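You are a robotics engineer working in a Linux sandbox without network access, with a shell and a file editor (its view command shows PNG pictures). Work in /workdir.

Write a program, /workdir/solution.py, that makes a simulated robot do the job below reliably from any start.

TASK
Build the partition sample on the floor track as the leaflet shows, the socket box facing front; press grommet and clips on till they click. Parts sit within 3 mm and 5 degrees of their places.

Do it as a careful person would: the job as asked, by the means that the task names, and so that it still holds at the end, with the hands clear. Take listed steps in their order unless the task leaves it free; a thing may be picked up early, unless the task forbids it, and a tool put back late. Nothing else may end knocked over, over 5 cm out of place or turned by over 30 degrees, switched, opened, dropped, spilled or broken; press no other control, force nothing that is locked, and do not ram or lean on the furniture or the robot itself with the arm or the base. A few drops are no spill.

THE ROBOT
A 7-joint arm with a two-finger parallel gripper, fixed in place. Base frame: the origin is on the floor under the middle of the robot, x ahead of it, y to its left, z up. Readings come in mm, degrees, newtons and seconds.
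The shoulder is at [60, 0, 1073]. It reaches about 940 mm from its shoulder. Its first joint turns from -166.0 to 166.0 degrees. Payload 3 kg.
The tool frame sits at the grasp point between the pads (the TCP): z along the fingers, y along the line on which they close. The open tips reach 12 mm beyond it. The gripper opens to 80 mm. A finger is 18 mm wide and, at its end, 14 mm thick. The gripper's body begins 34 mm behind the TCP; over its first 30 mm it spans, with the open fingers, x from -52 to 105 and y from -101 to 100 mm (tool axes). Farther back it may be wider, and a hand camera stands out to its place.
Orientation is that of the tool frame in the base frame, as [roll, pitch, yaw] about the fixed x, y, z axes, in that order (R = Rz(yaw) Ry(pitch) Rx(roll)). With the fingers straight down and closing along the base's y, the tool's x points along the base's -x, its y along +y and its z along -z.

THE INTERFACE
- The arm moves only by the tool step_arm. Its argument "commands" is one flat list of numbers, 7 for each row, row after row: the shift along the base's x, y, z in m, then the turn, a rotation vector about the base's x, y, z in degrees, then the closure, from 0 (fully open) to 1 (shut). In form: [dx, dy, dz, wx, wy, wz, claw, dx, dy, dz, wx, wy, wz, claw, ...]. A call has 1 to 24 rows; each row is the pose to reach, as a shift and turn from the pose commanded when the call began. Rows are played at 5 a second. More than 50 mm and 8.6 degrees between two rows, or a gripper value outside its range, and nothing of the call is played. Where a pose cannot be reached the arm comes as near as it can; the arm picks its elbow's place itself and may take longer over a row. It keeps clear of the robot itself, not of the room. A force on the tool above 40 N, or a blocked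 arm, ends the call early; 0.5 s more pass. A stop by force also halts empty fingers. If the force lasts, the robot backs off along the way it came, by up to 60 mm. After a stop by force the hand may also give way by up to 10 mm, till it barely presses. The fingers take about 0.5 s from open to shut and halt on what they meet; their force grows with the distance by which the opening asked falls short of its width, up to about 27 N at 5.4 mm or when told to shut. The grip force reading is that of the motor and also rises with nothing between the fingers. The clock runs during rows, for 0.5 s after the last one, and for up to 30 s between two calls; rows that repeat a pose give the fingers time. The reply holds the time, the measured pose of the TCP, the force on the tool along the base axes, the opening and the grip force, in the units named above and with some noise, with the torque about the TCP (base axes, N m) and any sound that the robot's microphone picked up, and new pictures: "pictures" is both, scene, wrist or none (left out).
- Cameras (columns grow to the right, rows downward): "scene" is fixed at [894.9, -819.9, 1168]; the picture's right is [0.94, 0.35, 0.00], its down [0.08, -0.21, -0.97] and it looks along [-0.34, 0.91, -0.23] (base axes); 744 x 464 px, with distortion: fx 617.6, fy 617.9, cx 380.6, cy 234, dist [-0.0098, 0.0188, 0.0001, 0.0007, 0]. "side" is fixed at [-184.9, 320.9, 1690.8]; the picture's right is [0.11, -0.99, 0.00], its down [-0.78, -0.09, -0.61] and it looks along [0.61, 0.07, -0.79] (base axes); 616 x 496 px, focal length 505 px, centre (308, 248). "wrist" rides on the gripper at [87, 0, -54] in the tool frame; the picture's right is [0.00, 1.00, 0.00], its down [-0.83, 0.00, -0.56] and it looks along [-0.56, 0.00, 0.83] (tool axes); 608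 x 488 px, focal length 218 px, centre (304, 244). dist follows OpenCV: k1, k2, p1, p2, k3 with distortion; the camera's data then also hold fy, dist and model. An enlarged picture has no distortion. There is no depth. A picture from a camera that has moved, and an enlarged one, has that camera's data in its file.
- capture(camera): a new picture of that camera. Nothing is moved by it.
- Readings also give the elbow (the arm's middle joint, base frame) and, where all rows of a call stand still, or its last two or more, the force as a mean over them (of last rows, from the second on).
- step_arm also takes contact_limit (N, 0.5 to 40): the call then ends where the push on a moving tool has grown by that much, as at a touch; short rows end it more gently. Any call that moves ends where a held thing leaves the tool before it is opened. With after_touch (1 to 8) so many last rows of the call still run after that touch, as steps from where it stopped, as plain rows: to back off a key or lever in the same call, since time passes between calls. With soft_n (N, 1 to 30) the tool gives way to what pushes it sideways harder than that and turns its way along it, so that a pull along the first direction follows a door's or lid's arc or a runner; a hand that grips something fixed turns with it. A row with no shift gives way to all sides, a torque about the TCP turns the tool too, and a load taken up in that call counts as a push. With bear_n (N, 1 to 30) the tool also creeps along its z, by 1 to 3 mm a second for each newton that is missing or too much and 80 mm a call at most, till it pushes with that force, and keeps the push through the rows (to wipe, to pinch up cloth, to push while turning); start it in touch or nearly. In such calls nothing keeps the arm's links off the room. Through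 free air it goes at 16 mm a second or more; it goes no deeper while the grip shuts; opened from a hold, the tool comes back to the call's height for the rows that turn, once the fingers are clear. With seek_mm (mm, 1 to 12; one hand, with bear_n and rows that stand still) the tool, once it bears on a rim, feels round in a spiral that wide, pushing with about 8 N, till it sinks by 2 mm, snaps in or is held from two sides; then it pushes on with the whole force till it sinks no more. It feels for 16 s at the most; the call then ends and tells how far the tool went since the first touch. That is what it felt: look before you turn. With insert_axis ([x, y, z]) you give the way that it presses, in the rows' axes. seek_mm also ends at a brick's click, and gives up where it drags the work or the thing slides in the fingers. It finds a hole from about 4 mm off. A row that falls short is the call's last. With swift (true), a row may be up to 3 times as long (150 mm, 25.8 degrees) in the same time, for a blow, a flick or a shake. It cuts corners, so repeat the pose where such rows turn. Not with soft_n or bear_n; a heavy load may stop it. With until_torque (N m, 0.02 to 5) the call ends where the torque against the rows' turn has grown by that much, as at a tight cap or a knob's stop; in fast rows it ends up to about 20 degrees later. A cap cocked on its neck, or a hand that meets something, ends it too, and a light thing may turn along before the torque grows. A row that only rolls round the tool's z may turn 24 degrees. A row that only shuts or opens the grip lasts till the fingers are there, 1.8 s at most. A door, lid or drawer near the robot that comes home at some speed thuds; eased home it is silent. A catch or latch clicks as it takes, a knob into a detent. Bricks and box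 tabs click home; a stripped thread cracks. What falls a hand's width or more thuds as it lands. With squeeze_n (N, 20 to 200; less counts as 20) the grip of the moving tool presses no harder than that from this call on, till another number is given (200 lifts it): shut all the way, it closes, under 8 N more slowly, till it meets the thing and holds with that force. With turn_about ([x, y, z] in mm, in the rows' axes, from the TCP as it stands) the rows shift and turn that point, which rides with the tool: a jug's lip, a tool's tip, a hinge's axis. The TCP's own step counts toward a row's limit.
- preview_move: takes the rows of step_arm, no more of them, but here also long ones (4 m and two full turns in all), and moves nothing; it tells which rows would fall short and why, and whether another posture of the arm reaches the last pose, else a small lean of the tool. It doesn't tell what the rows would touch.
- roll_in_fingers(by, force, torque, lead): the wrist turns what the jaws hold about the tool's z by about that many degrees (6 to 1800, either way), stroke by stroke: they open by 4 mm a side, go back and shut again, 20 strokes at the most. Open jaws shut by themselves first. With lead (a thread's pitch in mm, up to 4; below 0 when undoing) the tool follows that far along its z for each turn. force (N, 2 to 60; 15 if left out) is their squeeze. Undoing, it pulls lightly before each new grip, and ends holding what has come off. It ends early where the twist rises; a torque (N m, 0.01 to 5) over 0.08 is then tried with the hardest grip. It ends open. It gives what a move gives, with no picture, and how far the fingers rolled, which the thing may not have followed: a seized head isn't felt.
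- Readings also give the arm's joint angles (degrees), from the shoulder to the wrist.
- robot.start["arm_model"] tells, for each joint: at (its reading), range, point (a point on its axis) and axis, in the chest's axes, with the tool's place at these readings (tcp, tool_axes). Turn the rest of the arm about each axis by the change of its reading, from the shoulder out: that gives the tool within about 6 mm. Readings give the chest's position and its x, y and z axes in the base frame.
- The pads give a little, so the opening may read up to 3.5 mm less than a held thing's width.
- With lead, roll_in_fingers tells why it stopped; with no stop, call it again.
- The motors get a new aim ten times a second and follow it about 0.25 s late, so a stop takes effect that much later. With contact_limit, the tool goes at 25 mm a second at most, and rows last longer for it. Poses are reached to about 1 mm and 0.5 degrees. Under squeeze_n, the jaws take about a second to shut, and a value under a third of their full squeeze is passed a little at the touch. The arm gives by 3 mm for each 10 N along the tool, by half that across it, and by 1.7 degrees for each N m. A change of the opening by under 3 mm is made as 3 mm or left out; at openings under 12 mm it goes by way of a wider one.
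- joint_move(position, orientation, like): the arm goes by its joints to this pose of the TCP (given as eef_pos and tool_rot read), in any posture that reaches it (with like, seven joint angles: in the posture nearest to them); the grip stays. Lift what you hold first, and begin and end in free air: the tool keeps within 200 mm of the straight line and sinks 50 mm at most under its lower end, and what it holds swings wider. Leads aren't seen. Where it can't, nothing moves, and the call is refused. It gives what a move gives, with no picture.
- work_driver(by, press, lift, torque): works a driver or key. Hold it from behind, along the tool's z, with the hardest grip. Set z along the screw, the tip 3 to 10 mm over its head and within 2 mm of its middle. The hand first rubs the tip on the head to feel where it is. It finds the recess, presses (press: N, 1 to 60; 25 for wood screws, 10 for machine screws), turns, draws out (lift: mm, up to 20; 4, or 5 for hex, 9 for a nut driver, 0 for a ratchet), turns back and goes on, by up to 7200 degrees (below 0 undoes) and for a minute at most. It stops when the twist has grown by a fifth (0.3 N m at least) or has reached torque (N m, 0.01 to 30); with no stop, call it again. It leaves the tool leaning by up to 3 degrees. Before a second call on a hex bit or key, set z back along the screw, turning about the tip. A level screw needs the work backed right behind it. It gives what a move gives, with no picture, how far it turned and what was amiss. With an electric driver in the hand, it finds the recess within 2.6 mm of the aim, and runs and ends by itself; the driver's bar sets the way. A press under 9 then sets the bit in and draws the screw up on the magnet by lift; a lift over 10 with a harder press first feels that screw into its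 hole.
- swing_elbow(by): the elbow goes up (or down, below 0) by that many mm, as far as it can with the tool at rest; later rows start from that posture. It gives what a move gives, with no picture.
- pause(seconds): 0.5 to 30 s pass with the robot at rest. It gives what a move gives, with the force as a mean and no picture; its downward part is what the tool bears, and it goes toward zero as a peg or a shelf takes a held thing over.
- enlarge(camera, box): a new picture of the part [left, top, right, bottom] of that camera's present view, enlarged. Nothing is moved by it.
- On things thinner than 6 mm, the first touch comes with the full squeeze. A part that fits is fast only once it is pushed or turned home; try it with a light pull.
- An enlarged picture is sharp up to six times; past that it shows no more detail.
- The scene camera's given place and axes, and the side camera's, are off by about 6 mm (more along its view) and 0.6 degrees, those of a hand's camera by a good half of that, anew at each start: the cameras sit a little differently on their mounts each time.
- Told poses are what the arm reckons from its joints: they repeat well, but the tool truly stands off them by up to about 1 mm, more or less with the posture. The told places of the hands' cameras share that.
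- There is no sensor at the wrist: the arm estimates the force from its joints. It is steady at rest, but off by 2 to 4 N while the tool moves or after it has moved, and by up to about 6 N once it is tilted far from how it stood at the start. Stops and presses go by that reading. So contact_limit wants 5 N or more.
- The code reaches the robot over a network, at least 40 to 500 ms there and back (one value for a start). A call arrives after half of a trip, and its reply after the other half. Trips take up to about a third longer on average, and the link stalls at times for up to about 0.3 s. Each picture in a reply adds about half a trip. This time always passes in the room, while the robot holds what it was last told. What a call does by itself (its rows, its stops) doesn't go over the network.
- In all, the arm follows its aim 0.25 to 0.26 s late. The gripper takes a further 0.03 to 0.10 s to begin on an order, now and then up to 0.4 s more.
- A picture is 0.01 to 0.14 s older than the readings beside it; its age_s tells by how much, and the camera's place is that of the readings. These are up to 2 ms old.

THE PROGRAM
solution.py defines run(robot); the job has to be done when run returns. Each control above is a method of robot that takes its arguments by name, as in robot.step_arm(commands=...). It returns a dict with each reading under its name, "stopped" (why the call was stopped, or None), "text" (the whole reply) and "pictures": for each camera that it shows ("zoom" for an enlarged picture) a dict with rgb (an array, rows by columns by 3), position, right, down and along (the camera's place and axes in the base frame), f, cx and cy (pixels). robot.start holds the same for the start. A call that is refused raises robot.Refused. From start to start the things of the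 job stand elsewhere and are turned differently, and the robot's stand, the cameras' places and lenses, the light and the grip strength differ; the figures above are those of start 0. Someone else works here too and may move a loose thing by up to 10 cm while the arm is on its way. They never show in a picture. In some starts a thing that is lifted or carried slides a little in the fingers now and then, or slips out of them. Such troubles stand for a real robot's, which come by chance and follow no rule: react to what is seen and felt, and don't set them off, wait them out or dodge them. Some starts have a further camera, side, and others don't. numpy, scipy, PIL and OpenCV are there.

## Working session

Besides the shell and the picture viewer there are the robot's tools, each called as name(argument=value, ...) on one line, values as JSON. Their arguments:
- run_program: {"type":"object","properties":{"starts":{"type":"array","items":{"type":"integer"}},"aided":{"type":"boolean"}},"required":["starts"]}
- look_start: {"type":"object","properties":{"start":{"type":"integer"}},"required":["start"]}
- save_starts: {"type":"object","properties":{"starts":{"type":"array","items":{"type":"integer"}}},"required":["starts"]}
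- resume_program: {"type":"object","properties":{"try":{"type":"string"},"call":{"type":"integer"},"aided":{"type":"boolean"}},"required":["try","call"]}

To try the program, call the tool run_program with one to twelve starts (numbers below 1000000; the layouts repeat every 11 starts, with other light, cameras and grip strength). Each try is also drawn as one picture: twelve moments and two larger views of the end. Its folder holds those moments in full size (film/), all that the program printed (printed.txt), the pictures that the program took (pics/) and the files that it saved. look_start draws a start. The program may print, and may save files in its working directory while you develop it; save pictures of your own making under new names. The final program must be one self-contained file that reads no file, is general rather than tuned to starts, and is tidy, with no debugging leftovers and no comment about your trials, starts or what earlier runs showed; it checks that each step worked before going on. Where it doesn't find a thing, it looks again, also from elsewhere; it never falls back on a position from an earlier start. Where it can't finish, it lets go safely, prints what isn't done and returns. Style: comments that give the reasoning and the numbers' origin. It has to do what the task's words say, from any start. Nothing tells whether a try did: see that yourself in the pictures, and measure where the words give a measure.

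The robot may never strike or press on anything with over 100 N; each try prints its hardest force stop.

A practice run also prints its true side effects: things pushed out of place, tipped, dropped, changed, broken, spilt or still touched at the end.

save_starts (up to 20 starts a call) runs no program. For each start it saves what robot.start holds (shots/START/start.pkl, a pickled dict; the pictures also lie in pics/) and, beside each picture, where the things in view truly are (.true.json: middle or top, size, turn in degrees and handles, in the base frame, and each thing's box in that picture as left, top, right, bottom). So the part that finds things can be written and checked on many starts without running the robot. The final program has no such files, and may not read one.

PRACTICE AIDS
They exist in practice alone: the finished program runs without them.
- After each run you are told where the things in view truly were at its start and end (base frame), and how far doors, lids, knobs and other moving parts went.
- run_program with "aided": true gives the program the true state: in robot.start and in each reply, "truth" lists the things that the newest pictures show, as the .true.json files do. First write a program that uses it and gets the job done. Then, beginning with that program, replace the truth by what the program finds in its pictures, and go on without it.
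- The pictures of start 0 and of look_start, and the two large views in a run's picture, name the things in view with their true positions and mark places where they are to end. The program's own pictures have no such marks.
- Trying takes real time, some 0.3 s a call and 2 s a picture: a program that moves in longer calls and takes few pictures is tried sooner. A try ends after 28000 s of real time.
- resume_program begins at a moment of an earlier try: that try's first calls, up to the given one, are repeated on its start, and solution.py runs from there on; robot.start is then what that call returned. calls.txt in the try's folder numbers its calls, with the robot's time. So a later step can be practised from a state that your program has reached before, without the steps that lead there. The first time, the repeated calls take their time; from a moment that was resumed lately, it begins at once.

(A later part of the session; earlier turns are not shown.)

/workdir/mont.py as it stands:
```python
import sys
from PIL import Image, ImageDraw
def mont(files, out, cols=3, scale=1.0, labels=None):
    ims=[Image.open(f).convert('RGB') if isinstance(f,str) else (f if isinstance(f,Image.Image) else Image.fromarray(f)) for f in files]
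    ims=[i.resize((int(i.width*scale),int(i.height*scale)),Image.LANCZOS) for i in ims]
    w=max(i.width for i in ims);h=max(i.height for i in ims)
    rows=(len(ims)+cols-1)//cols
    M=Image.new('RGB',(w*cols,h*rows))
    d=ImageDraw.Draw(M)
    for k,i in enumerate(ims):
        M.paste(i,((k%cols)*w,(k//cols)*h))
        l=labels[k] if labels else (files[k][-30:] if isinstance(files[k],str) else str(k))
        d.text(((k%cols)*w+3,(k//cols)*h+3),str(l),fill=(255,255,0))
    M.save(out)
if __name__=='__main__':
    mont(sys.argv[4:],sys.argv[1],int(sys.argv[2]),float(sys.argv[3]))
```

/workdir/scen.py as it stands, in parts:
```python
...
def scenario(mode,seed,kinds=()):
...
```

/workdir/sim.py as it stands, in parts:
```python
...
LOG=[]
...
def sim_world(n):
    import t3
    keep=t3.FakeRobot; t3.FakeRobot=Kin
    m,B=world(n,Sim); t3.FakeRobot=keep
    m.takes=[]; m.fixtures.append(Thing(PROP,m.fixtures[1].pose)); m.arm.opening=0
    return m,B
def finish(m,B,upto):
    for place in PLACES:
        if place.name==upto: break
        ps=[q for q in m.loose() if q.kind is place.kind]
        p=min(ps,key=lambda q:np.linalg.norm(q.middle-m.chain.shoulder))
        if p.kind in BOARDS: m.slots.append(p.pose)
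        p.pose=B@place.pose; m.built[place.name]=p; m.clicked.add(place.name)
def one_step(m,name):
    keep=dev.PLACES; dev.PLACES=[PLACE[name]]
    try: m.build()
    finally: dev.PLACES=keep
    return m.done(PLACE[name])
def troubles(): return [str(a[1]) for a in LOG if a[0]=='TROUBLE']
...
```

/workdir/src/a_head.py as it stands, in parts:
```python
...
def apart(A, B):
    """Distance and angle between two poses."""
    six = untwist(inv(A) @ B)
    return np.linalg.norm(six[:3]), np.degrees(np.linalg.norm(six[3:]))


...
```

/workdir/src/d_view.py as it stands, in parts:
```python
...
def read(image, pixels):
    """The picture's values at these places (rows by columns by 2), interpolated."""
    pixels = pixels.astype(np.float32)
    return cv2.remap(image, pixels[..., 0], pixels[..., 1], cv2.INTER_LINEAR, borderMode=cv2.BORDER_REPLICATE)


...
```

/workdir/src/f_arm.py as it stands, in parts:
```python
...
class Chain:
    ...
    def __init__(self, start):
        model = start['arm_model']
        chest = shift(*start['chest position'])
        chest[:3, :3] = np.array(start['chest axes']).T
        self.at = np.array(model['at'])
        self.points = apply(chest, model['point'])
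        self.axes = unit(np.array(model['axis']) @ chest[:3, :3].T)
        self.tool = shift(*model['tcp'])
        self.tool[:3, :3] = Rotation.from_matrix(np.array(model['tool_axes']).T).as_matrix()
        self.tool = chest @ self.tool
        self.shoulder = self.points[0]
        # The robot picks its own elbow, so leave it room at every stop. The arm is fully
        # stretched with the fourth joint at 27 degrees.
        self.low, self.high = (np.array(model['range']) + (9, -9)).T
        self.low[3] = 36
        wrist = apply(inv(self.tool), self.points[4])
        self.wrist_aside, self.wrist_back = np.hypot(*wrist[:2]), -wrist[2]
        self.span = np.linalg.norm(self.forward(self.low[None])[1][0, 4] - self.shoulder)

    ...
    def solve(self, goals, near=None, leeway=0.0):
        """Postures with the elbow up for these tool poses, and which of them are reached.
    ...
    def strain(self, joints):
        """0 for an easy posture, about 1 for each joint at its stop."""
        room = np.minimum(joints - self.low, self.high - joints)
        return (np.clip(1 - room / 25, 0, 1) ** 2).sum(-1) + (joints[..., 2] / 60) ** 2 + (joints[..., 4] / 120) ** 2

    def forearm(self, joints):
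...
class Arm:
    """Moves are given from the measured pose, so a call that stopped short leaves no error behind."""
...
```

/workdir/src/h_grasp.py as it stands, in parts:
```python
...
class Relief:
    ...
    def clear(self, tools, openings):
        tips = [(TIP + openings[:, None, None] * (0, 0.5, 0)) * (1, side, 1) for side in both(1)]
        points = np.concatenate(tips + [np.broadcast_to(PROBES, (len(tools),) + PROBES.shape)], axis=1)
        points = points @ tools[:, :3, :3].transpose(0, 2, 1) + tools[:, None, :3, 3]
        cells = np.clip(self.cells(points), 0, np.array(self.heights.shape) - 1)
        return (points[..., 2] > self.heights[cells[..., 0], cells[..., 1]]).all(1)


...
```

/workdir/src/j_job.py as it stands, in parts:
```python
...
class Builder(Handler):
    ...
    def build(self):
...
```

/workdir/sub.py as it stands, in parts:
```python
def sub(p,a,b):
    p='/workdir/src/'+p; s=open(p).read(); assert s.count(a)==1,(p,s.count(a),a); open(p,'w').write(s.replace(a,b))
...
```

```bash
cd /workdir; cat src/j_job.py src/z_dev.py; cat build.sh; cat drops.py; cat x_drop.py
```

```text
# ---------------------------------------------------------------------------
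# The job.
# ---------------------------------------------------------------------------

PATIENCE = 10            # troubles at one step of the leaflet before giving up


class Builder(Handler):

    def done(self, place):
        return place.name in self.built and (not place.clicks or place.name in self.clicked)

    def carry(self, part, plan, lies):
        trace('detour', part.kind.name, 'cost %.1f' % plan.cost, plan.width, plan.depth, plan.grasp[:3, 3])  # DEV
        self.take(part, plan)
        self.set_down(plan.goal, lies)

    def move_aside(self, part):
        """Sets a part that is in the way on a free spot; False if it can't be taken."""
        goals = self.free_poses(part.kind, part.kind.rests, self.things()) if part.kind not in BOARDS else []
        plan = goals and self.plan(part, self.things([part]), goals)
        if plan:
            self.carry(part, plan, plan.goal)
        return bool(plan)

    def bring_nearer(self, board, cost):
        """A board that can only be reached at one end would swing in the fingers. It is
        moved to the rack's other slot if that is clearly easier; False if it isn't."""
        slots = [slot for slot in self.slots if has_room(Part(board.kind, slot), self.loose())]
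        plan = self.plan(board, self.things([board]), slots, RACK.high[2]) if slots else None
        if plan and plan.cost < cost - 4:
            self.carry(board, plan, plan.goal)
            return True
        return False

    def fetch(self, place):
        """Takes a part for this place. One that lies the wrong way is first set down so
        that it can be taken well; if that won't do, it is brought into the open or a neighbour makes room."""
        goals = self.goals(place)
        for part in self.loose():
            if self.in_sample(part) and part.kind is not place.kind:
                self.move_aside(part)
        for most in (3, 2, 1, 0):
            parts = [part for part in self.loose() if part.kind is place.kind]
            parts = [part for part in parts if self.in_sample(part)] or parts
            plans = [(self.plan(part, self.things([part]), goals, place.entry), part) for part in parts]
            plans = [pair for pair in plans if pair[0]]
            if plans:
                plan, part = min(plans, key=lambda pair: pair[0].cost)
                if most and part.kind in BOARDS and self.bring_nearer(part, plan.cost):
                    continue
                trace('plan', place.name, 'cost %.1f' % plan.cost, plan.width, plan.depth, plan.grasp[:3, 3])  # DEV
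                return self.take(part, plan)
            detours = ((part, self.detour(part, self.things([part]), goals, place.entry, carries))
                       for carries in range(1, most + 1) for part in parts)
            part, detour = next((pair for pair in detours if pair[1]), (None, None))
            if not detour:
                break
            self.carry(part, *detour)
        gaps = [(clearance([part], parts, 130), part) for part in self.loose()]
        any(self.move_aside(part) for gap, part in sorted(gaps, key=lambda pair: pair[0]) if gap < 130)
        raise Trouble('there was no way to take the %s' % place.kind.name)

    def mend(self, place):
        """A part that sits too high is pressed down lightly; one that is still off is put in anew,
        twice at the most and if it can be taken at all."""
        name = place.name
        if not self.sits(name) and self.offset(name)[0][2] > 1.5:
            self.press(name, 1.5, 8)
        for _ in range(2):
            part = self.built[name]
            plan = not self.sits(name) and self.plan(part, self.things([part]), self.goals(place), place.entry)
            if plan:
                self.take(part, plan)
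                self.put(place)

    def work(self, place):
        """One step of the leaflet."""
        trace('=====', place.name)  # DEV
        name = place.name
        if name not in self.built:
            self.clicked.discard(name)
            self.fetch(place)
            self.put(place)
        if not place.clicks:
            self.mend(place)
        # The robot stops a push at 40 N. Only a brisker one carries on to the 45 N that a fit may take.
        for step in (2, 7):
            if not self.done(place):
                self.press(name, step, 45)
        trace('offset', name, *self.offset(name))  # DEV
        if not self.done(place):
            self.forget(self.built[name])        # so that it is put on anew
            raise Trouble('it did not click')

    def recover(self):
        """Gets the hand clear and empty, and finds what has gone missing."""
        if self.held and not self.holding():
            self.lose(self.held)
        self.rise(self.tallest + 20)
        if self.held:
            self.check_hold(self.still_photo(self.held))
            self.park()
        self.find_lost()

    def build(self):
        views = self.survey()
        with contextlib.suppress(Trouble):
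            self.feel_height(views)
        troubles, upset = collections.Counter(), bool(self.lost)
        while not all(map(self.done, PLACES)):
            place = next(place for place in PLACES if not self.done(place))
            try:
                if upset:
                    self.recover()
                upset = False
                self.work(place)
            except Trouble as trouble:
                print('%s: %s' % (place.name, trouble))
                trace('TROUBLE', trouble, self.arm.stopped)  # DEV
                troubles[place.name] += 1
                if troubles[place.name] == PATIENCE:
                    return
                if self.aim is not None and not self.lost:
                    self.shunned.append(self.aim)
                upset, self.aim = True, None

    def withdraw(self):
        """Leaves the hand empty and clear of everything."""
        arm = self.arm
        if self.held and self.holding():
            with contextlib.suppress(Trouble):
                self.park()
        if self.held:
            arm.feel(shift(z=self.bench - lowest(self.moving(arm.pose))) @ arm.pose, limit=6)
            self.let_go(arm.pose @ self.held.pose)
        self.rise(280)


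def run(robot):
    builder = Builder(robot)
    try:
        builder.build()
    except (Trouble, robot.Refused) as trouble:
        print('stopped: %s' % trouble)
    with contextlib.suppress(robot.Refused):
        builder.withdraw()
    for place in PLACES:
        if not builder.done(place):
            print('not done: %s' % place.name)
        elif not builder.sits(place.name):
            print('may be off its place: %s' % place.name)
    trace('cpu', time.process_time())  # DEV


import pickle, time  # DEV
KNOWN = {'text', 'time_s', 'eef_pos', 'tool_rot', 'wrist_force', 'ft_torque', 'width', 'grasp_force', 'joint angles', 'elbow', 'chest position', 'chest axes', 'pictures', 'truth', 'arm_model', 'mean force', "joints allow a turn about the tool's z of"}  # DEV
KEPT = []; TRACE = 'trace.txt'  # DEV
np.set_printoptions(precision=2, suppress=True, linewidth=170)  # DEV
def trace(*a):  # DEV
    if a[0] != 'reply' or a[1]: print(*a, file=open(TRACE, 'a'))  # DEV
def keep(view, reply):  # DEV
    KEPT.append(1); view.number = len(KEPT)  # DEV
    pic = dict(reply['pictures']['zoom']); pic['rgb'] = cv2.imencode('.png', pic['rgb'])[1]  # DEV
    with open('views.pkl', 'ab') as f: pickle.dump((pic, view.tool, view.width, view.mount.six.copy() if view.mount else None, reply.get('truth')), f)  # DEV
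def truth_parts(truth):  # DEV
    K = {'steel': STUD, 'wool': WOOL, 'blue': BOX, 'head': HEAD, 'white': CONDUIT, 'green': GREEN, 'pink': PINK, 'black': GROMMET, 'orange': CLIP}  # DEV
    out = []  # DEV
    for t in truth:  # DEV
        if t['name'].split()[0] not in K: continue  # DEV
        k = K[t['name'].split()[0]]; P = shift(*t['centre'][:2], t['foot_top_z'][0] - 0.5) @ turn('z', t['yaw'])  # DEV
        if k is CLIP and t['tilt'] > 45: P = P @ shift(z=11) @ turn('y', 90) @ shift(0, 0, -15.5)  # DEV
        out.append(Part(k, P))  # DEV
    return out  # DEV
def six(T): return untwist(T) * [1, 1, 1, 57.3, 57.3, 57.3]  # DEV
#!/bin/bash
# build.sh [extra file]: concatenates the sources into solution.py
cd /workdir; cat src/*.py $1 > solution.py; python3 -c "import ast;ast.parse(open('solution.py').read())"
from dev import *
KINDS={k.name:k for k in (BASE,LEAFLET,HOLDER,STUD,WOOL,BOX,HEAD,GROMMET,CONDUIT,GREEN,PINK,CLIP)}
TN={'stud':'steel','wool':'wool','box':'blue','head track':'head','conduit':'white','green board':'green','pink board':'pink','grommet':'black','clip':'orange'}
def load_drops(run='016',starts=(0,2,3,5,7,8,9,10)):
    for n in starts:
        V=loadviews(f'{run}_start{n}'); f=open(f'/workdir/runs/{run}_start{n}/drops.pkl','rb'); earlier=[]
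        while True:
            try: name,nums,spot,bench,tint,home,things=pickle.load(f)
            except EOFError: break
            vs=[V[k-1] for k in nums]
            for v in vs: v.mount.tint=tint
            T=[Thing(RACK,p) if k=='rack' else Thing(PROP,p) if k=='prop' else Part(KINDS[k],p) for k,p in things if k!='blob']
            kind=PLACE[name].kind
            tr=[t for v in vs for t in (v.truth or []) if t['name'].split()[0]==TN[kind.name]]
            tr=[t for t in tr if all(np.linalg.norm(np.array(t['centre'])-o.middle)>15 for o in T if getattr(o,'kind',None) is kind)]
            yield dict(n=n,name=name,kind=kind,views=vs,spot=spot,bench=bench,home=home,things=T,truth=tr[0] if tr else None)
if __name__=='__main__':
    ims=[]
    for k,d in enumerate(load_drops()):
        t=d['truth']; print(k,d['n'],d['name'],t and (apply(inv(d['home']),t['centre']).round(),t['tilt'],t['foot_top_z']))
        if t:
            c=np.array(t['centre']); r=max(70,d['kind'].shape.radius*1.1); P=c+block(both(r),both(r),[0])*.8
            v=max(d['views'],key=lambda v:v.shows(c+block(both(20),both(20),(0,10)),d['things']).sum()+.1*v.inside(v.project(P)[0]).sum())
            im=crop(v,P,210); cv2.putText(im,'%d %s'%(k,d['name']),(3,12),0,.45,(255,255,0)); ims.append(im)
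    while len(ims)%7: ims.append(ims[0]*0)
    cv2.imwrite('v/a.png',cv2.cvtColor(np.vstack([np.hstack(ims[k:k+7]) for k in range(0,len(ims),7)]),cv2.COLOR_RGB2BGR))


# DEV harness: lets parts go in mid-carry to gather pictures of fallen parts.
_follow = Arm.follow
def follow(self, poses, **options):
    poses = list(poses)
    if getattr(self, 'drop', None) is not None and len(poses) > 3:
        n = int(self.drop * (len(poses) - 1)); self.drop = None
        real, asked, count = self.robot, self.opening, [0]
        class Wrap:
            def step_arm(s, commands, **k):
                rows = np.array(commands).reshape(-1, 7)
                for row in rows:
                    if count[0] >= n: row[6] = max(0, 1 - (self.width + 10) / 80) if count[0] < n + 3 else row[6]
                    count[0] += 1
                return real.step_arm(commands=[float(v) for v in rows.ravel()], **k)
        self.robot = Wrap()
        try: ok = _follow(self, poses + poses[-1:] * 3, **options)
        finally: self.robot = real
        self.grip(asked); self.dropped_at = poses[n][:3, 3]
        return ok
    return _follow(self, poses, **options)
Arm.follow = follow


def gather_drops(robot):
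    b = Builder(robot); views = b.survey(); b.feel_height(views); arm = b.arm
    rng = np.random.default_rng(int(abs(robot.start['eef_pos'][0] * 10 + robot.start['pictures']['wrist']['rgb'].sum())))
    k = rng.choice([0, 1, 2, 3, 5, 6, 6, 8, 8])
    for i, place in enumerate(PLACES):
        try:
            if i < k:
                b.work(place); continue
            if place.name == 'right clip' or i > k + 5: break
            b.fetch(place); part = b.held
            goal = b.goals(place)[b.best_goal(b.goals(place), place.entry) or 0]
            arm.drop = rng.uniform(0.35, 1)
            b.travel(shift(z=place.entry + 30) @ goal @ inv(part.pose))
            arm.drop = None
            b.parts.remove(part); b.held = None; arm.grip(0); b.rise(230)
            spot = shift(*arm.dropped_at[:2], b.bench)
            vs = b.look(spot[:3, 3], apply(spot, drum(200, (0, 130))), [(0, 20, 400), (60, -5, 400), (-60, -5, 400), (120, 0, 400), (-120, 0, 400)])
            truth = robot.capture(camera='wrist').get('truth')
            pickle.dump((place.name, [v.number for v in vs], spot, b.bench, arm.mount.tint, b.home,
                         [(getattr(getattr(t, 'kind', None), 'name', 'rack' if t.shape is RACK else 'prop' if t.shape is PROP else 'blob'), t.pose) for t in b.things()]), open('drops.pkl', 'ab'))
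            trace('DROPPED', place.name, apply(inv(b.home), arm.dropped_at), [v.number for v in vs])
            b.fixtures.append(Thing(Shape([block(both(40), both(40), (0, 60))]), spot))
        except Trouble as trouble:
            trace('TROUBLE', trouble); arm.drop = None
            if b.held: b.held = None; arm.grip(80)
            b.rise(230)
run = gather_drops
```

```bash
cd /workdir; cat sim.py; cat scen.py; cat one.py; cat dev.py; cat t3.py | head -60
```

```text
"""Kinematic stand-in for the robot: checks plans and ways without pictures."""
from t3 import *
import dev
class Kin:
    Refused=Exception
    def __init__(s,n):
        s.start=FakeRobot(n).start; s.chain=Chain(s.start); s.chain.low=s.chain.low-8; s.chain.high=s.chain.high+8
        s.pose=shift(*s.start['eef_pos']); s.pose[:3,:3]=Rotation.from_euler('xyz',s.start['tool_rot'],degrees=True).as_matrix()
        s.joints=np.array(s.start['joint angles']); s.width=80; s.block=0; s.rows=0
    def reply(s,text=''):
        return {'eef_pos':s.pose[:3,3].copy(),'tool_rot':Rotation.from_matrix(s.pose[:3,:3]).as_euler('xyz',degrees=True),'joint angles':s.joints,'width':s.width,'grasp_force':0,'wrist_force':[0,0,0],'ft_torque':[0,0,0],'stopped':None,'text':text}
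    def step_arm(s,commands,**k):
        rows=np.array(commands).reshape(-1,7); P=[]
        for r in rows:
            p=shift(*s.pose[:3,3]+1000*r[:3]); p[:3,:3]=Rotation.from_rotvec(r[3:6],degrees=True).as_matrix()@s.pose[:3,:3]; P.append(p)
        s.rows+=len(P); text=''
        for p in P[3::4]+P[-1:]:
            if max(apart(p,s.pose))<1e-3: continue
            j,ok=s.chain.solve([p],s.joints); s.joints=j[0]
            if ok[0]: s.pose=p
            else: s.pose=s.chain.forward(j)[0][0]; text='out of reach'
        s.width=max(s.block,80*(1-rows[-1,6]))
        return s.reply(text)
    def pause(s,**k): return s.reply()
    def swing_elbow(s,**k): return s.reply()
LOG=[]
dev.trace=lambda *a: LOG.append(a)
class Sim(Builder):
    def still_photo(s,*a,**k): return None
    def review(s,v): return True
    def confirm(s,*a): pass
    def check_hold(s,v): pass
    def refit(s,*a): pass
    def measure(s,name): s.built[name].pose=s.base.pose@PLACE[name].pose
    def survey(s): return []
    def feel_height(s,v): pass
    def take(s,part,plan):
        s.arm.robot.block=plan.width-.5; s.takes.append((part.kind.name,describe(part,plan))); Builder.take(s,part,plan)
    def let_go(s,lies): s.arm.robot.block=0; Builder.let_go(s,lies)
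    def press(s,name,*a): Builder.press(s,name,40,1); s.clicked.add(name)
dev.seat=lambda *a,**k: None
dev.print=lambda *a,**k: LOG.append(a)
def sim_world(n):
    import t3
    keep=t3.FakeRobot; t3.FakeRobot=Kin
    m,B=world(n,Sim); t3.FakeRobot=keep
    m.takes=[]; m.fixtures.append(Thing(PROP,m.fixtures[1].pose)); m.arm.opening=0
    return m,B
def finish(m,B,upto):
    for place in PLACES:
        if place.name==upto: break
        ps=[q for q in m.loose() if q.kind is place.kind]
        p=min(ps,key=lambda q:np.linalg.norm(q.middle-m.chain.shoulder))
        if p.kind in BOARDS: m.slots.append(p.pose)
        p.pose=B@place.pose; m.built[place.name]=p; m.clicked.add(place.name)
def one_step(m,name):
    keep=dev.PLACES; dev.PLACES=[PLACE[name]]
    try: m.build()
    finally: dev.PLACES=keep
    return m.done(PLACE[name])
def troubles(): return [str(a[1]) for a in LOG if a[0]=='TROUBLE']
if __name__=='__main__':
    for n in map(int,sys.argv[1:]):
        m,B=sim_world(n); LOG.clear(); t=time.time(); m.build()
        print(n,all(map(m.done,PLACES)),len(m.takes),'takes',m.arm.robot.rows,'rows %.0fs'%(time.time()-t),troubles())
        for k in m.takes:
            if float(k[1].split()[1])>7: print('    ',*k)
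"""Random troubles in the kinematic stand-in: python3 scen.py moved|dropped seed count [kinds]"""
from sim import *
mode,seed,count=sys.argv[1],int(sys.argv[2]),int(sys.argv[3])
def scenario(mode,seed,kinds=()):
    rng=np.random.default_rng(seed)
    n=seed%11; m,B=sim_world(n)
    opts=[p for p in PLACES if p.kind not in BOARDS and (mode=='dropped' or p.kind is not CONDUIT) and (not kinds or p.kind.name.split()[0] in kinds)]
    place=opts[rng.integers(len(opts))]; finish(m,B,place.name)
    ps=[p for p in m.loose() if p.kind is place.kind]
    for p in ps[1:]: m.fixtures.append(Thing(p.shape,p.pose)); m.parts.remove(p)
    p=ps[0]; old=p.pose
    for k in range(200):
        if mode=='moved':
            d=rng.uniform(30,100); a=rng.uniform(0,7); p.pose=shift(d*np.cos(a),d*np.sin(a))@old
            p.pose=moved(p.pose,level_axes(p),turn('z',rng.uniform(-45,45)))
        else:
            xy=old[:2,3]+rng.uniform()*((B@place.pose)[:2,3]-old[:2,3])+rng.normal(0,40,2)
            p.pose=shift(*xy,m.bench)@p.kind.resting(turn('z',rng.uniform(0,360))@p.kind.lies[rng.integers(len(p.kind.lies))] if rng.uniform()<.5 else turn('z',rng.uniform(0,360))@p.kind.rests[rng.integers(len(p.kind.rests))])
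        if clearance([p],m.things([p]),5)>2 and np.hypot(*(p.middle-m.chain.shoulder)[:2])>250: break
    return m,B,place,p
if __name__=='__main__':
  for s in range(seed,seed+count):
    m,B,place,p=scenario(mode,s,sys.argv[4:]); LOG.clear(); t=time.time(); where=apply(inv(B),p.middle).round(); up=p.pose[2,:3].round(1); r=np.hypot(*(p.middle-m.chain.shoulder)[:2]); gap=clearance([p],m.things([p]),99)
    dev.PATIENCE=4
    ok=one_step(m,place.name)
    if not ok or troubles() or time.time()-t>40: print(s,'L%d'%(s%11),place.name,'OK' if ok else 'FAIL',where[:2],'up',up,'r %.0f gap %.0f'%(r,gap),len(m.takes),'takes %.0fs'%(time.time()-t),troubles(),flush=True)
  print('done',seed,count)
import sys
args=sys.argv[1:]; sys.argv=['x','moved','0','0']
from scen import *
for a in args:
    mode,s=('moved' if a[0]=='m' else 'dropped'),int(a[1:])
    m,B,place,p=scenario(mode,s); LOG.clear(); t=time.time(); dev.PATIENCE=4
    ok=one_step(m,place.name)
    print(a,place.name,ok,'%.0fs'%(time.time()-t),troubles())
    for k in m.takes: print('     ',*k)
    sys.stdout.flush()
import glob,pickle,sys,time
for f in sorted(glob.glob('/workdir/src/*.py')): exec(compile(open(f).read(),f,'exec'))
from mont import mont
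TRACE='/dev/stdout'
np.set_printoptions(precision=2,suppress=True,linewidth=170)
def overlay(view,things,others=(),slack=0.4,k=1,crop=False):
    im=cv2.resize(view.rgb,None,fx=k,fy=k,interpolation=cv2.INTER_CUBIC)
    for th in things:
        t=Trace(th,view,others,1.0)
        if not t.count: continue
        m,w,_=t.match(slack)
        for p,ww in zip(t.pixels,w):
            c=tuple(int(x) for x in ((p+.5)*k-.5)*16)
            cv2.circle(im,c,14,(0,255,0) if ww>.3 else (255,0,0),-1,cv2.LINE_AA,4)
    return im
def oldviews(S,mount):
    out=[]
    for s in S:
        T=np.eye(4);T[:3,:3]=s['R'];T[:3,3]=s['p']
        out.append(View(s['pic'],mount,T,80))
    return out
def section(views,pose,axis,rng,a,b,k=12,step=2.0):
    """votes for edges parallel to axis, over the cross-section a x b"""
    oth=[i for i in range(3) if i!=axis]
    A,Bv=np.meshgrid(np.arange(a[0],a[1],1/k),np.arange(b[1],b[0],-1/k))
    tot=np.zeros(A.shape);cnt=np.zeros(A.shape)
    for v in views:
        g=cv2.GaussianBlur(v.image,(0,0),.7)
        acc=np.zeros(A.shape+(3,));n=np.zeros(A.shape)
        for t in np.arange(rng[0],rng[1],step):
            L=np.zeros(A.shape+(3,));L[...,axis]=t;L[...,oth[0]]=A;L[...,oth[1]]=Bv
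            px,_=v.project(apply(pose,L)); L[...,axis]+=1
            tg=unit(v.project(apply(pose,L))[0]-px); nr=tg[...,::-1]*(-1,1)
            ok=v.inside(px)
            acc+=(read(g,px+.5*nr)-read(g,px-.5*nr))*ok[...,None]; n+=ok
        e=np.linalg.norm(acc,axis=2)/np.maximum(n,1)
        e=e/(e+.04)
        tot+=e*(n>2);cnt+=(n>2)
    im=tot/np.maximum(cnt,1); im=(np.clip(im/im.max(),0,1)**2*255).astype(np.uint8)
    im=cv2.cvtColor(im,cv2.COLOR_GRAY2RGB)
    st=5 if k>=8 else 10
    for x in range(int(np.ceil(a[0]/st))*st,int(a[1]),st):
        px=int((x-a[0])*k); im[::6,px]=(255,0,0); cv2.putText(im,str(x),(px-10,10),0,.35,(255,255,0))
    for y in range(int(np.floor(b[0]/st)+1)*st,int(b[1]),st):
        py=int((b[1]-y)*k); im[py,::6]=(255,0,0); cv2.putText(im,str(y),(0,py),0,.35,(255,255,0))
    return im
def edge_offsets(thing,views,others=(),slack=.6):
    """per-edge offsets (thing frame) and ring radius changes"""
    tr=[t for t in (Trace(thing,v,others,2.5*slack) for v in views) if t.count]
    M=thing.shape.marks
    for ln in np.unique(M[:,6]):
        mk=M[M[:,6]==ln]; ring=np.ptp(mk[:,3])>.5; c=mk[:,:3].mean(0)
        J=[];r=[];w=[]
        for t in tr:
            m,ww,seen=t.match(slack); s=t.line==ln
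            own=(t.slopes(seen)@(inv(t.view.camera)@thing.pose_in(t.view))[:3,:3])[s]
            J.append(np.c_[own,(own*unit(t.local[s]-c)).sum(1)*ring]);r.append(m[s]);w.append(ww[s])
        J=np.vstack(J);r=np.concatenate(r);w=np.concatenate(w)
        if not len(w): print(int(ln),'unseen',c); continue
        ww=w
        for _ in range(6):
            x=np.linalg.solve(J.T@(J*ww[:,None])+.05*np.eye(4),J.T@(ww*r)); e=r-J@x; ww=np.sqrt(w)/(1+(e/.15)**2)
        print(int(ln),'ring' if ring else 'line',c,('r=%.2f'%np.linalg.norm(mk[0,:3]-c)) if ring else 'xyz'[np.abs(mk[0,3:6]).argmax()],'->',c+x[:3],('r=%.2f'%(np.linalg.norm(mk[0,:3]-c)+x[3])) if ring else '','n',len(w),'w %.2f'%w.mean(),'mad %.2f'%np.median(np.abs(e[w>.1])) if (w>.1).any() else '')
def loadviews(d,mount=None):
    out=[]
    with open(glob.glob(f'/workdir/runs/{d}/views.pkl' if 'start' in d else f'/workdir/runs/{d}*/views.pkl')[0],'rb') as f:
        while True:
            try: pic,tool,width,six,truth=pickle.load(f)
            except EOFError: break
            pic['rgb']=cv2.imdecode(pic['rgb'],1)
            m=mount
            if m is None and six is not None: m=Mount(); m.six=six
            v=View(pic,m,tool,width); v.truth=truth; v.number=len(out)+1; out.append(v)
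    return out
import json
class FakeRobot:
    def __init__(s,n): s.start=pickle.load(open(f'/workdir/shots/{n}/start.pkl','rb'))
def shot_truth(n):
    tr={}
    for f in glob.glob(f'/workdir/shots/{n}/pics/*.true.json'):
        for t in json.load(open(f))['things']: tr[(t['name'],tuple(t['centre']))]=t
    return list(tr.values())
def survey_of(n):
    pose,s,tr=pickle.load(open('/workdir/cal10.pkl','rb'))[n]; mount=Mount(); mount.six=s
    return loadviews(f'010_start{n}',mount),Part(BASE,pose),truth_parts(tr),tr
def crop(view,points,size=300):
    px=view.project(points)[0]; c=(px.min(0)+px.max(0))/2; r=np.ptp(px,axis=0).max()/2
    k=size/2/r; M=np.array([[k,0,size/2-k*c[0]],[0,k,size/2-k*c[1]]])
    return cv2.warpAffine(view.rgb,M,(size,size),flags=cv2.INTER_CUBIC)
def ortho(view,pose,a,b,k=4):
    """picture of the plane z=0 of pose"""
    A,Bv=np.meshgrid(np.arange(a[0],a[1],1/k),np.arange(b[1],b[0],-1/k))
    px=view.project(apply(pose,np.dstack([A,Bv,0*A])))[0]
    im=np.ascontiguousarray(read(view.rgb,px)); st=10 if k>=4 else 20 if k>=2 else 50
    for x in range(int(np.ceil(a[0]/st))*st,int(a[1]),st):
        p=int((x-a[0])*k); im[::8,p]=(255,0,0); cv2.putText(im,str(x),(p-10,10),0,.35,(255,255,0))
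    for y in range(int(np.floor(b[0]/st)+1)*st,int(b[1]),st):
        p=int((b[1]-y)*k); im[p,::8]=(255,0,0); cv2.putText(im,str(y),(0,p),0,.35,(255,255,0))
    return im
from dev import *
LEAF={0:(679,575,-41),1:(225,876,0),2:(792,-535,-148),3:(665,716,-44),4:(768,723,-44),7:(814,65,-86),8:(608,734,-38),9:(571,683,-61),10:(639,713,-34),5:(733,549,-32),6:(670,638,-42)}
def describe(part,plan):
    a=part.pose@plan.grasp; b=plan.goal@plan.grasp
    return 'cost %.1f w %.0f d %.0f at %s tilt %.0f/%.0f camz %.2f r %.0f'%(plan.cost,plan.width,plan.depth,plan.grasp[:3,3].round(1),np.degrees(np.arccos(-a[2,2]*.999999)),np.degrees(np.arccos(-b[2,2]*.999999)),a[2,0],np.hypot(a[0,3]-60,a[1,3]))
def world(n,cls=None):
    m=(cls or Planner)(FakeRobot(n)); m.bench=739.5; m.tallest=142
    m.parts=truth_parts(shot_truth(n))
    g=[p for p in m.parts if p.kind is GREEN][0]
    B=g.pose@shift(325,-8,10); m.base=Part(BASE,B); m.home=B
    c=[p for p in m.parts if p.kind is CONDUIT][0]; L=LEAF[n%11]
    m.fixtures=[m.base,Part(LEAFLET,shift(*L[:2],740)@turn('z',L[2])),Part(HOLDER,c.pose@shift(z=-8))]+[Thing(RACK,p.pose) for p in m.parts if p.kind in (GREEN,PINK)]
    feet=np.vstack([apply(inv(B)@t.pose,t.shape.corners)[:,:2] for t in m.things() if t.shape not in (GREEN.shape,PINK.shape)]); m.trodden=feet.min(0),feet.max(0)
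    return m,B
if __name__=='__main__':
  for n in map(int,sys.argv[1:]):
    m,B=world(n); T=time.time()
    print('=== start',n,len(m.parts),'base r %.0f'%np.hypot(B[0,3]-60,B[1,3]))
    loose=list(m.parts)
    G=lambda place:[B@shift(z=place.loose)@place.pose@tw for tw in place.kind.twins]
    for k,place in enumerate(PLACES):
        t=time.time()
        goals=G(place)
        cands=[p for p in loose if p.kind is place.kind]
        for it in range(4):
            plans=[(m.plan(p,m.things([p]),goals,place.entry),p) for p in cands]
            plans=[x for x in plans if x[0]]
            if plans:
                plan,p=min(plans,key=lambda x:x[0].cost)
                if plan.cost>5.5 or time.time()-t>10: print('%-12s'%place.name,describe(p,plan),'%.1fs'%(time.time()-t))
                break
            p=cands[0]
            d=m.detour(p,m.things([p]),goals,place.entry,3)
            if not d: print(place.name,'NO WAY',np.hypot(p.pose[0,3]-60,p.pose[1,3]),'%.1fs'%(time.time()-t)); break
            print('   detour',place.name,describe(p,d[0]),apply(inv(B),d[1][:3,3]).round(),'%.1fs'%(time.time()-t)); p.pose=d[1]
        p.pose=B@place.pose; loose.remove(p)
    print('   total %.0fs'%(time.time()-T))
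```

```bash
cd /workdir; pkill -f scen.py; cat > t28.py <<'E'
import sys
sys.argv=['x','moved','0','0']
from scen import *
_f=Arm.follow
def follow(self,poses,**o):
    poses=list(poses); j0=self.joints.copy(); ok=_f(self,poses,**o)
    if not ok: print('FAILED follow',len(poses),o,'from',j0.round(),'to',self.joints.round(),'miss',apart(self.pose,poses[-1]), 'goal solve',self.chain.solve([poses[-1]]))
    return ok
Arm.follow=follow
m,B,place,p=scenario('dropped',226); LOG.clear(); dev.PATIENCE=2
print(one_step(m,place.name),troubles()); print(m.takes); print(m.chain.low,m.chain.high)
E
timeout 500 python3 t28.py
```

```text
FAILED follow 27 {'contact_limit': 8} from [  3.   9.  -0. 138. -68.  10.  84.] to [ -10.   28.   13.  128. -108.   14.  118.] miss (np.float64(14.808412617716998), np.float64(2.012711588659494)) goal solve (array([[ 38.27,  35.05, -22.46, 139.87,  16.35, -17.93,  20.67]]), array([ True]))
FAILED follow 27 {'contact_limit': 8} from [  3.   9.  -0. 138. -68.  10.  84.] to [ -10.   28.   13.  128. -108.   14.  118.] miss (np.float64(14.8084126177163), np.float64(2.0127115886597338)) goal solve (array([[ 38.27,  35.05, -22.46, 139.87,  16.35, -17.93,  20.67]]), array([ True]))
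False ['the hand met something on its way to the clip', 'the hand met something on its way to the clip']
[('clip', 'cost 11.4 w 4 d 12 at [11.1 42.5  3.3] tilt 45/33 camz 0.71 r 484'), ('clip', 'cost 15.4 w 4 d 10 at [17.4 42.5 10.6] tilt 30/48 camz -0.50 r 554'), ('clip', 'cost 23.4 w 4 d 10 at [17.4 42.5 10.6] tilt 30/48 camz -0.50 r 554')]
[-155.  -90. -155.   36. -155.  -24. -200.] [155.  90. 155. 165. 155. 170. 110.]
```

```bash
cd /workdir; cat sub.py; python3 - <<'E'
from sub import *
sub('f_arm.py',"""        # stretched with the fourth joint at 27 degrees.
        self.low, self.high = (np.array(model['range']) + (9, -9)).T
        self.low[3] = 36
""","""        # stretched with the fourth joint at 27 degrees, and the wrist flips over with the sixth at 0.
        self.low, self.high = (np.array(model['range']) + (9, -9)).T
        self.low[[3, 5]] = 36, 10
""")
E
(timeout 550 python3 one.py d226 d244 m126 > v/o1.txt 2>&1 &) ; timeout 550 python3 sim.py 0 1 2 3 4; cat v/o1.txt
```

```text
def sub(p,a,b):
    p='/workdir/src/'+p; s=open(p).read(); assert s.count(a)==1,(p,s.count(a),a); open(p,'w').write(s.replace(a,b))
def span(p,a,b,new):
    p='/workdir/src/'+p; s=open(p).read(); i=s.index(a); j=s.index(b,i) if b else len(s); open(p,'w').write(s[:i]+new+s[j:])
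0 True 14 takes 1925 rows 51s []
     clip cost 16.0 w 4 d 10 at [-17.4  42.5  10.6] tilt 30/48 camz -0.50 r 388
     clip cost 15.1 w 4 d 10 at [-17.4 -42.5  10.6] tilt 30/48 camz -0.50 r 641
1 True 17 takes 2362 rows 112s []
     clip cost 15.0 w 4 d 10 at [-17.4  42.5  10.6] tilt 30/48 camz -0.50 r 608
     clip cost 15.5 w 4 d 10 at [-17.4 -42.5  10.6] tilt 30/48 camz -0.50 r 630
2 True 14 takes 1943 rows 42s []
     stud cost 8.7 w 35 d 16 at [  0.  -23.3 125.8] tilt 25/25 camz 0.42 r 881
     clip cost 15.9 w 4 d 10 at [-17.4  42.5  10.6] tilt 30/48 camz -0.50 r 518
     clip cost 14.8 w 4 d 10 at [-17.4 -42.5  10.6] tilt 30/48 camz -0.50 r 640
3 True 14 takes 1852 rows 40s []
     box cost 7.1 w 28 d 10 at [ 1.4  0.8 87.9] tilt 10/10 camz -0.17 r 814
     clip cost 16.1 w 4 d 10 at [-18.   42.5  11. ] tilt 35/43 camz -0.57 r 654
     clip cost 15.5 w 4 d 10 at [-17.4  42.5  10.6] tilt 30/48 camz -0.50 r 534
4 True 15 takes 1912 rows 40s []
     pink board cost 15.3 w 12 d 22 at [ 71.4   0.  128.5] tilt 25/25 camz 0.42 r 834
     clip cost 15.4 w 4 d 10 at [-17.4  42.5  10.6] tilt 30/48 camz -0.50 r 586
     clip cost 16.4 w 4 d 10 at [-17.4  42.5  10.6] tilt 30/48 camz -0.50 r 492
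d226 left clip False 29s ['the hand met something on its way to the clip', 'the hand met something on its way to the clip', 'the hand met something on its way to the clip', 'the hand met something on its way to the clip']
      clip cost 11.5 w 4 d 12 at [11.1 42.5  3.3] tilt 45/33 camz 0.71 r 484
      clip cost 17.9 w 4 d 10 at [ 18.  -42.5  11. ] tilt 35/43 camz -0.57 r 518
      clip cost 25.9 w 4 d 10 at [ 18.  -42.5  11. ] tilt 35/43 camz -0.57 r 518
      clip cost 33.9 w 4 d 10 at [ 18.  -42.5  11. ] tilt 35/43 camz -0.57 r 518
      clip cost 41.9 w 4 d 10 at [ 18.  -42.5  11. ] tilt 35/43 camz -0.57 r 518
d244 right clip True 18s []
      clip cost 10.6 w 4 d 12 at [ 11.1 -42.5   3.3] tilt 45/33 camz 0.71 r 691
      clip cost 16.7 w 4 d 10 at [17.4 42.5 10.6] tilt 30/48 camz -0.50 r 618
      clip cost 3.8 w 22 d 12 at [ 0.  23.8 31. ] tilt 0/0 camz 0.00 r 534
m126 right stud True 7s []
      stud cost 23.2 w 35 d 7 at [  0.   27.7 133.1] tilt 50/50 camz -0.77 r 858
```

```bash
cd /workdir; timeout 500 python3 t28.py
```

```text
FAILED follow 27 {'contact_limit': 8} from [ 79.   3.   0. 148.  -6.  11.  10.] to [  25.   34.   46.  135. -138.   21.  118.] miss (np.float64(14.91653385916017), np.float64(3.493637603159709e-14)) goal solve (array([[  17.22,   42.78,   51.96,  135.49, -137.1 ,   27.65,  110.  ]]), array([ True]))
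FAILED follow 10 {} from [  25.   34.   46.  135. -138.   21.  118.] to [ 79.   3.   0. 148.  -6.  11.  10.] miss (np.float64(0.0), np.float64(2.848964131097404e-14)) goal solve (array([[ 78.99,   3.43,   0.08, 147.72,  -6.16,  11.45,   9.92]]), array([ True]))
FAILED follow 27 {'contact_limit': 8} from [ 79.   3.   0. 148.  -6.  11.  10.] to [  25.   34.   46.  135. -138.   21.  118.] miss (np.float64(14.91653385916017), np.float64(3.493637603159709e-14)) goal solve (array([[  17.22,   42.78,   51.96,  135.49, -137.1 ,   27.65,  110.  ]]), array([ True]))
False ['the hand met something on its way to the clip', 'the hand met something on its way to the clip']
[('clip', 'cost 11.5 w 4 d 12 at [11.1 42.5  3.3] tilt 45/33 camz 0.71 r 484'), ('clip', 'cost 17.9 w 4 d 10 at [ 18.  -42.5  11. ] tilt 35/43 camz -0.57 r 518'), ('clip', 'cost 25.9 w 4 d 10 at [ 18.  -42.5  11. ] tilt 35/43 camz -0.57 r 518')]
[-155.  -90. -155.   36. -155.   10. -200.] [155.  90. 155. 165. 155. 170. 110.]
```

```bash
cd /workdir; python3 - <<'E'
from sub import *
sub('f_arm.py',"""        # stretched with the fourth joint at 27 degrees, and the wrist flips over with the sixth at 0.
        self.low, self.high = (np.array(model['range']) + (9, -9)).T
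        self.low[[3, 5]] = 36, 10
""","""        # stretched with the fourth joint at 27 degrees. The wrist flips over with the sixth at 0, and is kept unflipped.
        self.low, self.high = (np.array(model['range']) + (9, -9)).T
        self.low[3:6], self.high[4] = (36, -90, 10), 90
""")
E
(timeout 570 python3 one.py d226 d244 m126 d228 d247 d267 > v/o1.txt 2>&1 &) ; timeout 570 python3 sim.py 0 1 2 3 4 5 6 7 8 9 10 | grep -v "clip cost"; cat v/o1.txt
```

```text
d226 left clip True 69s []
      clip cost 4.1 w 4 d 12 at [-1.6 42.5  3. ] tilt 0/0 camz -0.00 r 495
      clip cost 10.9 w 4 d 16 at [ -2.7 -42.5   2.3] tilt 35/43 camz -0.57 r 546
      clip cost 15.5 w 4 d 10 at [-17.4  42.5  10.6] tilt 30/48 camz -0.50 r 620
      clip cost 2.6 w 22 d 12 at [-0. -0. 31.] tilt 0/0 camz 0.00 r 534
d244 right clip True 22s []
      clip cost 10.9 w 4 d 16 at [  2.7 -42.5   2.3] tilt 35/43 camz -0.57 r 688
      clip cost 15.4 w 4 d 10 at [ 17.4 -42.5  10.6] tilt 30/48 camz -0.50 r 632
      clip cost 3.9 w 22 d 12 at [ -0.  -23.8  31. ] tilt 0/0 camz -0.00 r 504
m126 right stud True 31s []
      stud cost 23.1 w 35 d 7 at [  0.   27.7 133.1] tilt 50/40 camz -0.77 r 858
      stud cost 13.1 w 35 d 22 at [-0.  24.1 50.2] tilt 50/40 camz 0.77 r 562
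d228 grommet False 5s ['there was no way to take the grommet', 'there was no way to take the grommet', 'there was no way to take the grommet', 'there was no way to take the grommet']
d247 wool True 82s []
      wool cost 12.3 w 73 d 22 at [  0.  -19.5  48.9] tilt 45/45 camz 0.71 r 581
      wool cost 1.3 w 46 d 22 at [ 0.   0.  10.5] tilt 0/0 camz 0.00 r 527
d267 head track True 3s []
      head track cost 2.7 w 53 d 22 at [-0.9  0.  18.5] tilt 10/10 camz 0.17 r 379
```

```bash
cd /workdir; ./build.sh; (timeout 1500 python3 -u sim.py 5 6 7 8 9 10 0 1 2 3 4 > v/s1.txt 2>&1 &) ; sleep 560; grep -v "clip cost" v/s1.txt
```

```text
5 True 15 takes 2209 rows 68s []
6 True 15 takes 2109 rows 48s []
7 True 15 takes 2009 rows 54s []
8 True 14 takes 2001 rows 42s []
9 False 23 takes 2240 rows 81s ['the hand met something on its way to the clip', 'the hand met something on its way to the clip', 'the hand met something on its way to the clip', 'the hand met something on its way to the clip', 'the hand met something on its way to the clip', 'the hand met something on its way to the clip', 'the hand met something on its way to the clip', 'the hand met something on its way to the clip', 'the hand met something on its way to the clip', 'the hand met something on its way to the clip']
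10 True 15 takes 2007 rows 50s []
0 True 15 takes 2099 rows 58s []
1 True 17 takes 2362 rows 112s []
```

```bash
cd /workdir; pkill -f sim.py; python3 - <<'E'
s=open('sim.py').read()
s=s.replace("s.chain.low=s.chain.low-8; s.chain.high=s.chain.high+8","s.chain.low,s.chain.high=(np.array(s.start['arm_model']['range'])+(1,-1)).T; s.chain.low[3]=28")
open('sim.py','w').write(s)
E
cat > t28.py <<'E'
import sys
arg=sys.argv[1]; sys.argv=['x','moved','0','0']
from scen import *
_f=Arm.follow
def follow(self,poses,**o):
    poses=list(poses); j0=self.joints.copy(); ok=_f(self,poses,**o)
    if not ok: print('FAILED follow',len(poses),o,'from',j0.round(),'to',self.joints.round(),'miss',apart(self.pose,poses[-1]), 'goal solve',self.chain.solve([poses[-1]]), 'first',self.chain.solve([poses[0]]))
    return ok
Arm.follow=follow
dev.PATIENCE=2
if arg[0]=='L':
    m,B=sim_world(int(arg[1:])); finish(m,B,'left clip'); LOG.clear(); m.build(); print(troubles())
else:
    m,B,place,p=scenario('dropped' if arg[0]=='d' else 'moved',int(arg[1:])); LOG.clear()
    print(one_step(m,place.name),troubles())
print(*m.takes,sep='\n')
E
timeout 500 python3 t28.py L9
```

```text
FAILED follow 27 {'contact_limit': 8} from [ 21.  -4.  -0. 151.  -0.  34.  98.] to [ 82.  27. -51. 145.  -9.  26. 118.] miss (np.float64(14.454841796351964), np.float64(3.4851735110441218)) goal solve (array([[ 90.15,  37.31, -54.12, 144.06,   5.96,  26.23, 110.  ]]), array([ True])) first (array([[ 20.4 ,  -4.24,   0.25, 150.56,   0.03,  33.68,  97.62]]), array([ True]))
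FAILED follow 14 {} from [ 82.  27. -51. 145.  -9.  26. 118.] to [ -0. -24.  35. 167. -17.  43. 118.] miss (np.float64(0.021502997713177496), np.float64(3.106242034510229)) goal solve (array([[-11.86, -29.45,  49.46, 165.  ,  -4.66,  42.03, 110.  ]]), array([False])) first (array([[ 91.77,  29.95, -58.  , 147.44,   1.39,  26.28, 110.  ]]), array([False]))
FAILED follow 27 {'contact_limit': 8} from [ 21.  -4.  -0. 151.  -0.  34.  98.] to [ 88.  32. -54. 144.  -6.  29. 118.] miss (np.float64(14.506862711965198), np.float64(4.038461538461621)) goal solve (array([[ 95.46,  43.06, -56.51, 142.34,   9.09,  29.76, 110.  ]]), array([ True])) first (array([[ 20.66,  -4.2 ,   0.27, 150.51,   0.04,  33.69,  97.9 ]]), array([ True]))
['the hand met something on its way to the clip', 'the hand met something on its way to the clip']
('clip', 'cost 2.6 w 11 d 16 at [ -9.3 -15.5  25.5] tilt 15/3 camz -0.26 r 525')
('clip', 'cost 14.9 w 4 d 10 at [-17.4 -42.5  10.6] tilt 30/48 camz -0.50 r 736')
('clip', 'cost 2.5 w 22 d 12 at [ 0.  0. 31.] tilt 0/0 camz 0.00 r 589')
('clip', 'cost 16.5 w 4 d 10 at [-17.4  42.5  10.6] tilt 30/48 camz -0.50 r 427')
('clip', 'cost 24.4 w 4 d 10 at [-18.   42.5  11. ] tilt 35/43 camz -0.57 r 427')
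```

```bash
cd /workdir; python3 - <<'E'
from sub import *
sub('f_arm.py',"""        # The robot picks its own elbow, so leave it room at every stop. The arm is fully
        # stretched with the fourth joint at 27 degrees. The wrist flips over with the sixth at 0, and is kept unflipped.
        self.low, self.high = (np.array(model['range']) + (9, -9)).T
        self.low[3:6], self.high[4] = (36, -90, 10), 90
""","""        # The robot picks its own elbow, so leave it room at every stop and count on plain postures only: the elbow
        # up, short of the stretched arm (fourth joint at 27), and the wrist not flipped over (sixth joint at 0).
        self.low, self.high = (np.array(model['range']) + (9, -9)).T
        self.low[2:6], self.high[[2, 4]] = (-30, 36, -90, 10), (30, 90)
""")
sub('f_arm.py',"""        room = np.minimum(joints - self.low, self.high - joints)
        return (np.clip(1 - room / 25, 0, 1) ** 2).sum(-1) + (joints[..., 2] / 60) ** 2 + (joints[..., 4] / 120) ** 2
""","""        room = np.minimum(joints - self.low, self.high - joints)
        return (np.clip(1 - room / 25, 0, 1) ** 2).sum(-1) + (joints[..., 4] / 120) ** 2
""")
E
timeout 200 python3 t28.py L9; (timeout 1500 python3 -u sim.py 9 10 0 1 2 3  > v/s1.txt 2>&1 &) ; (timeout 1500 python3 -u sim.py 4 5 6 7 8  > v/s2.txt 2>&1 &) ; sleep 400; cat v/s1.txt v/s2.txt | grep -v "clip cost"
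```

```text
[]
('clip', 'cost 2.6 w 11 d 16 at [ -9.3 -15.5  25.5] tilt 15/3 camz -0.26 r 525')
('clip', 'cost 14.9 w 4 d 10 at [-17.4 -42.5  10.6] tilt 30/48 camz -0.50 r 736')
('clip', 'cost 2.5 w 22 d 12 at [ 0.  0. 31.] tilt 0/0 camz 0.00 r 589')
('clip', 'cost 2.0 w 11 d 16 at [-8.5 -1.5 25.5] tilt 10/2 camz 0.17 r 473')
('clip', 'cost 15.4 w 4 d 10 at [-17.4  42.5  10.6] tilt 30/48 camz -0.50 r 739')
('clip', 'cost 3.8 w 22 d 12 at [ 0.  23.8 31. ] tilt 0/0 camz 0.00 r 546')
9 True 16 takes 2176 rows 78s []
10 True 15 takes 2007 rows 56s []
0 True 15 takes 2099 rows 67s []
1 True 17 takes 2388 rows 124s []
2 True 15 takes 2112 rows 61s []
     stud cost 8.7 w 35 d 16 at [  0.  -23.3 125.8] tilt 25/25 camz 0.42 r 881
4 True 16 takes 2063 rows 82s []
     pink board cost 15.3 w 12 d 22 at [ 71.4   0.  128.5] tilt 25/25 camz 0.42 r 834
5 True 15 takes 2209 rows 68s []
6 True 15 takes 2109 rows 56s []
7 True 15 takes 2009 rows 63s []
8 True 14 takes 2001 rows 45s []
```

```bash
cd /workdir; sleep 45; cat v/s1.txt | grep -v "clip cost" | tail -2; ./build.sh
```

```text
3 True 14 takes 1852 rows 35s []
     box cost 7.1 w 28 d 10 at [ 1.4  0.8 87.9] tilt 10/10 camz -0.17 r 814
```

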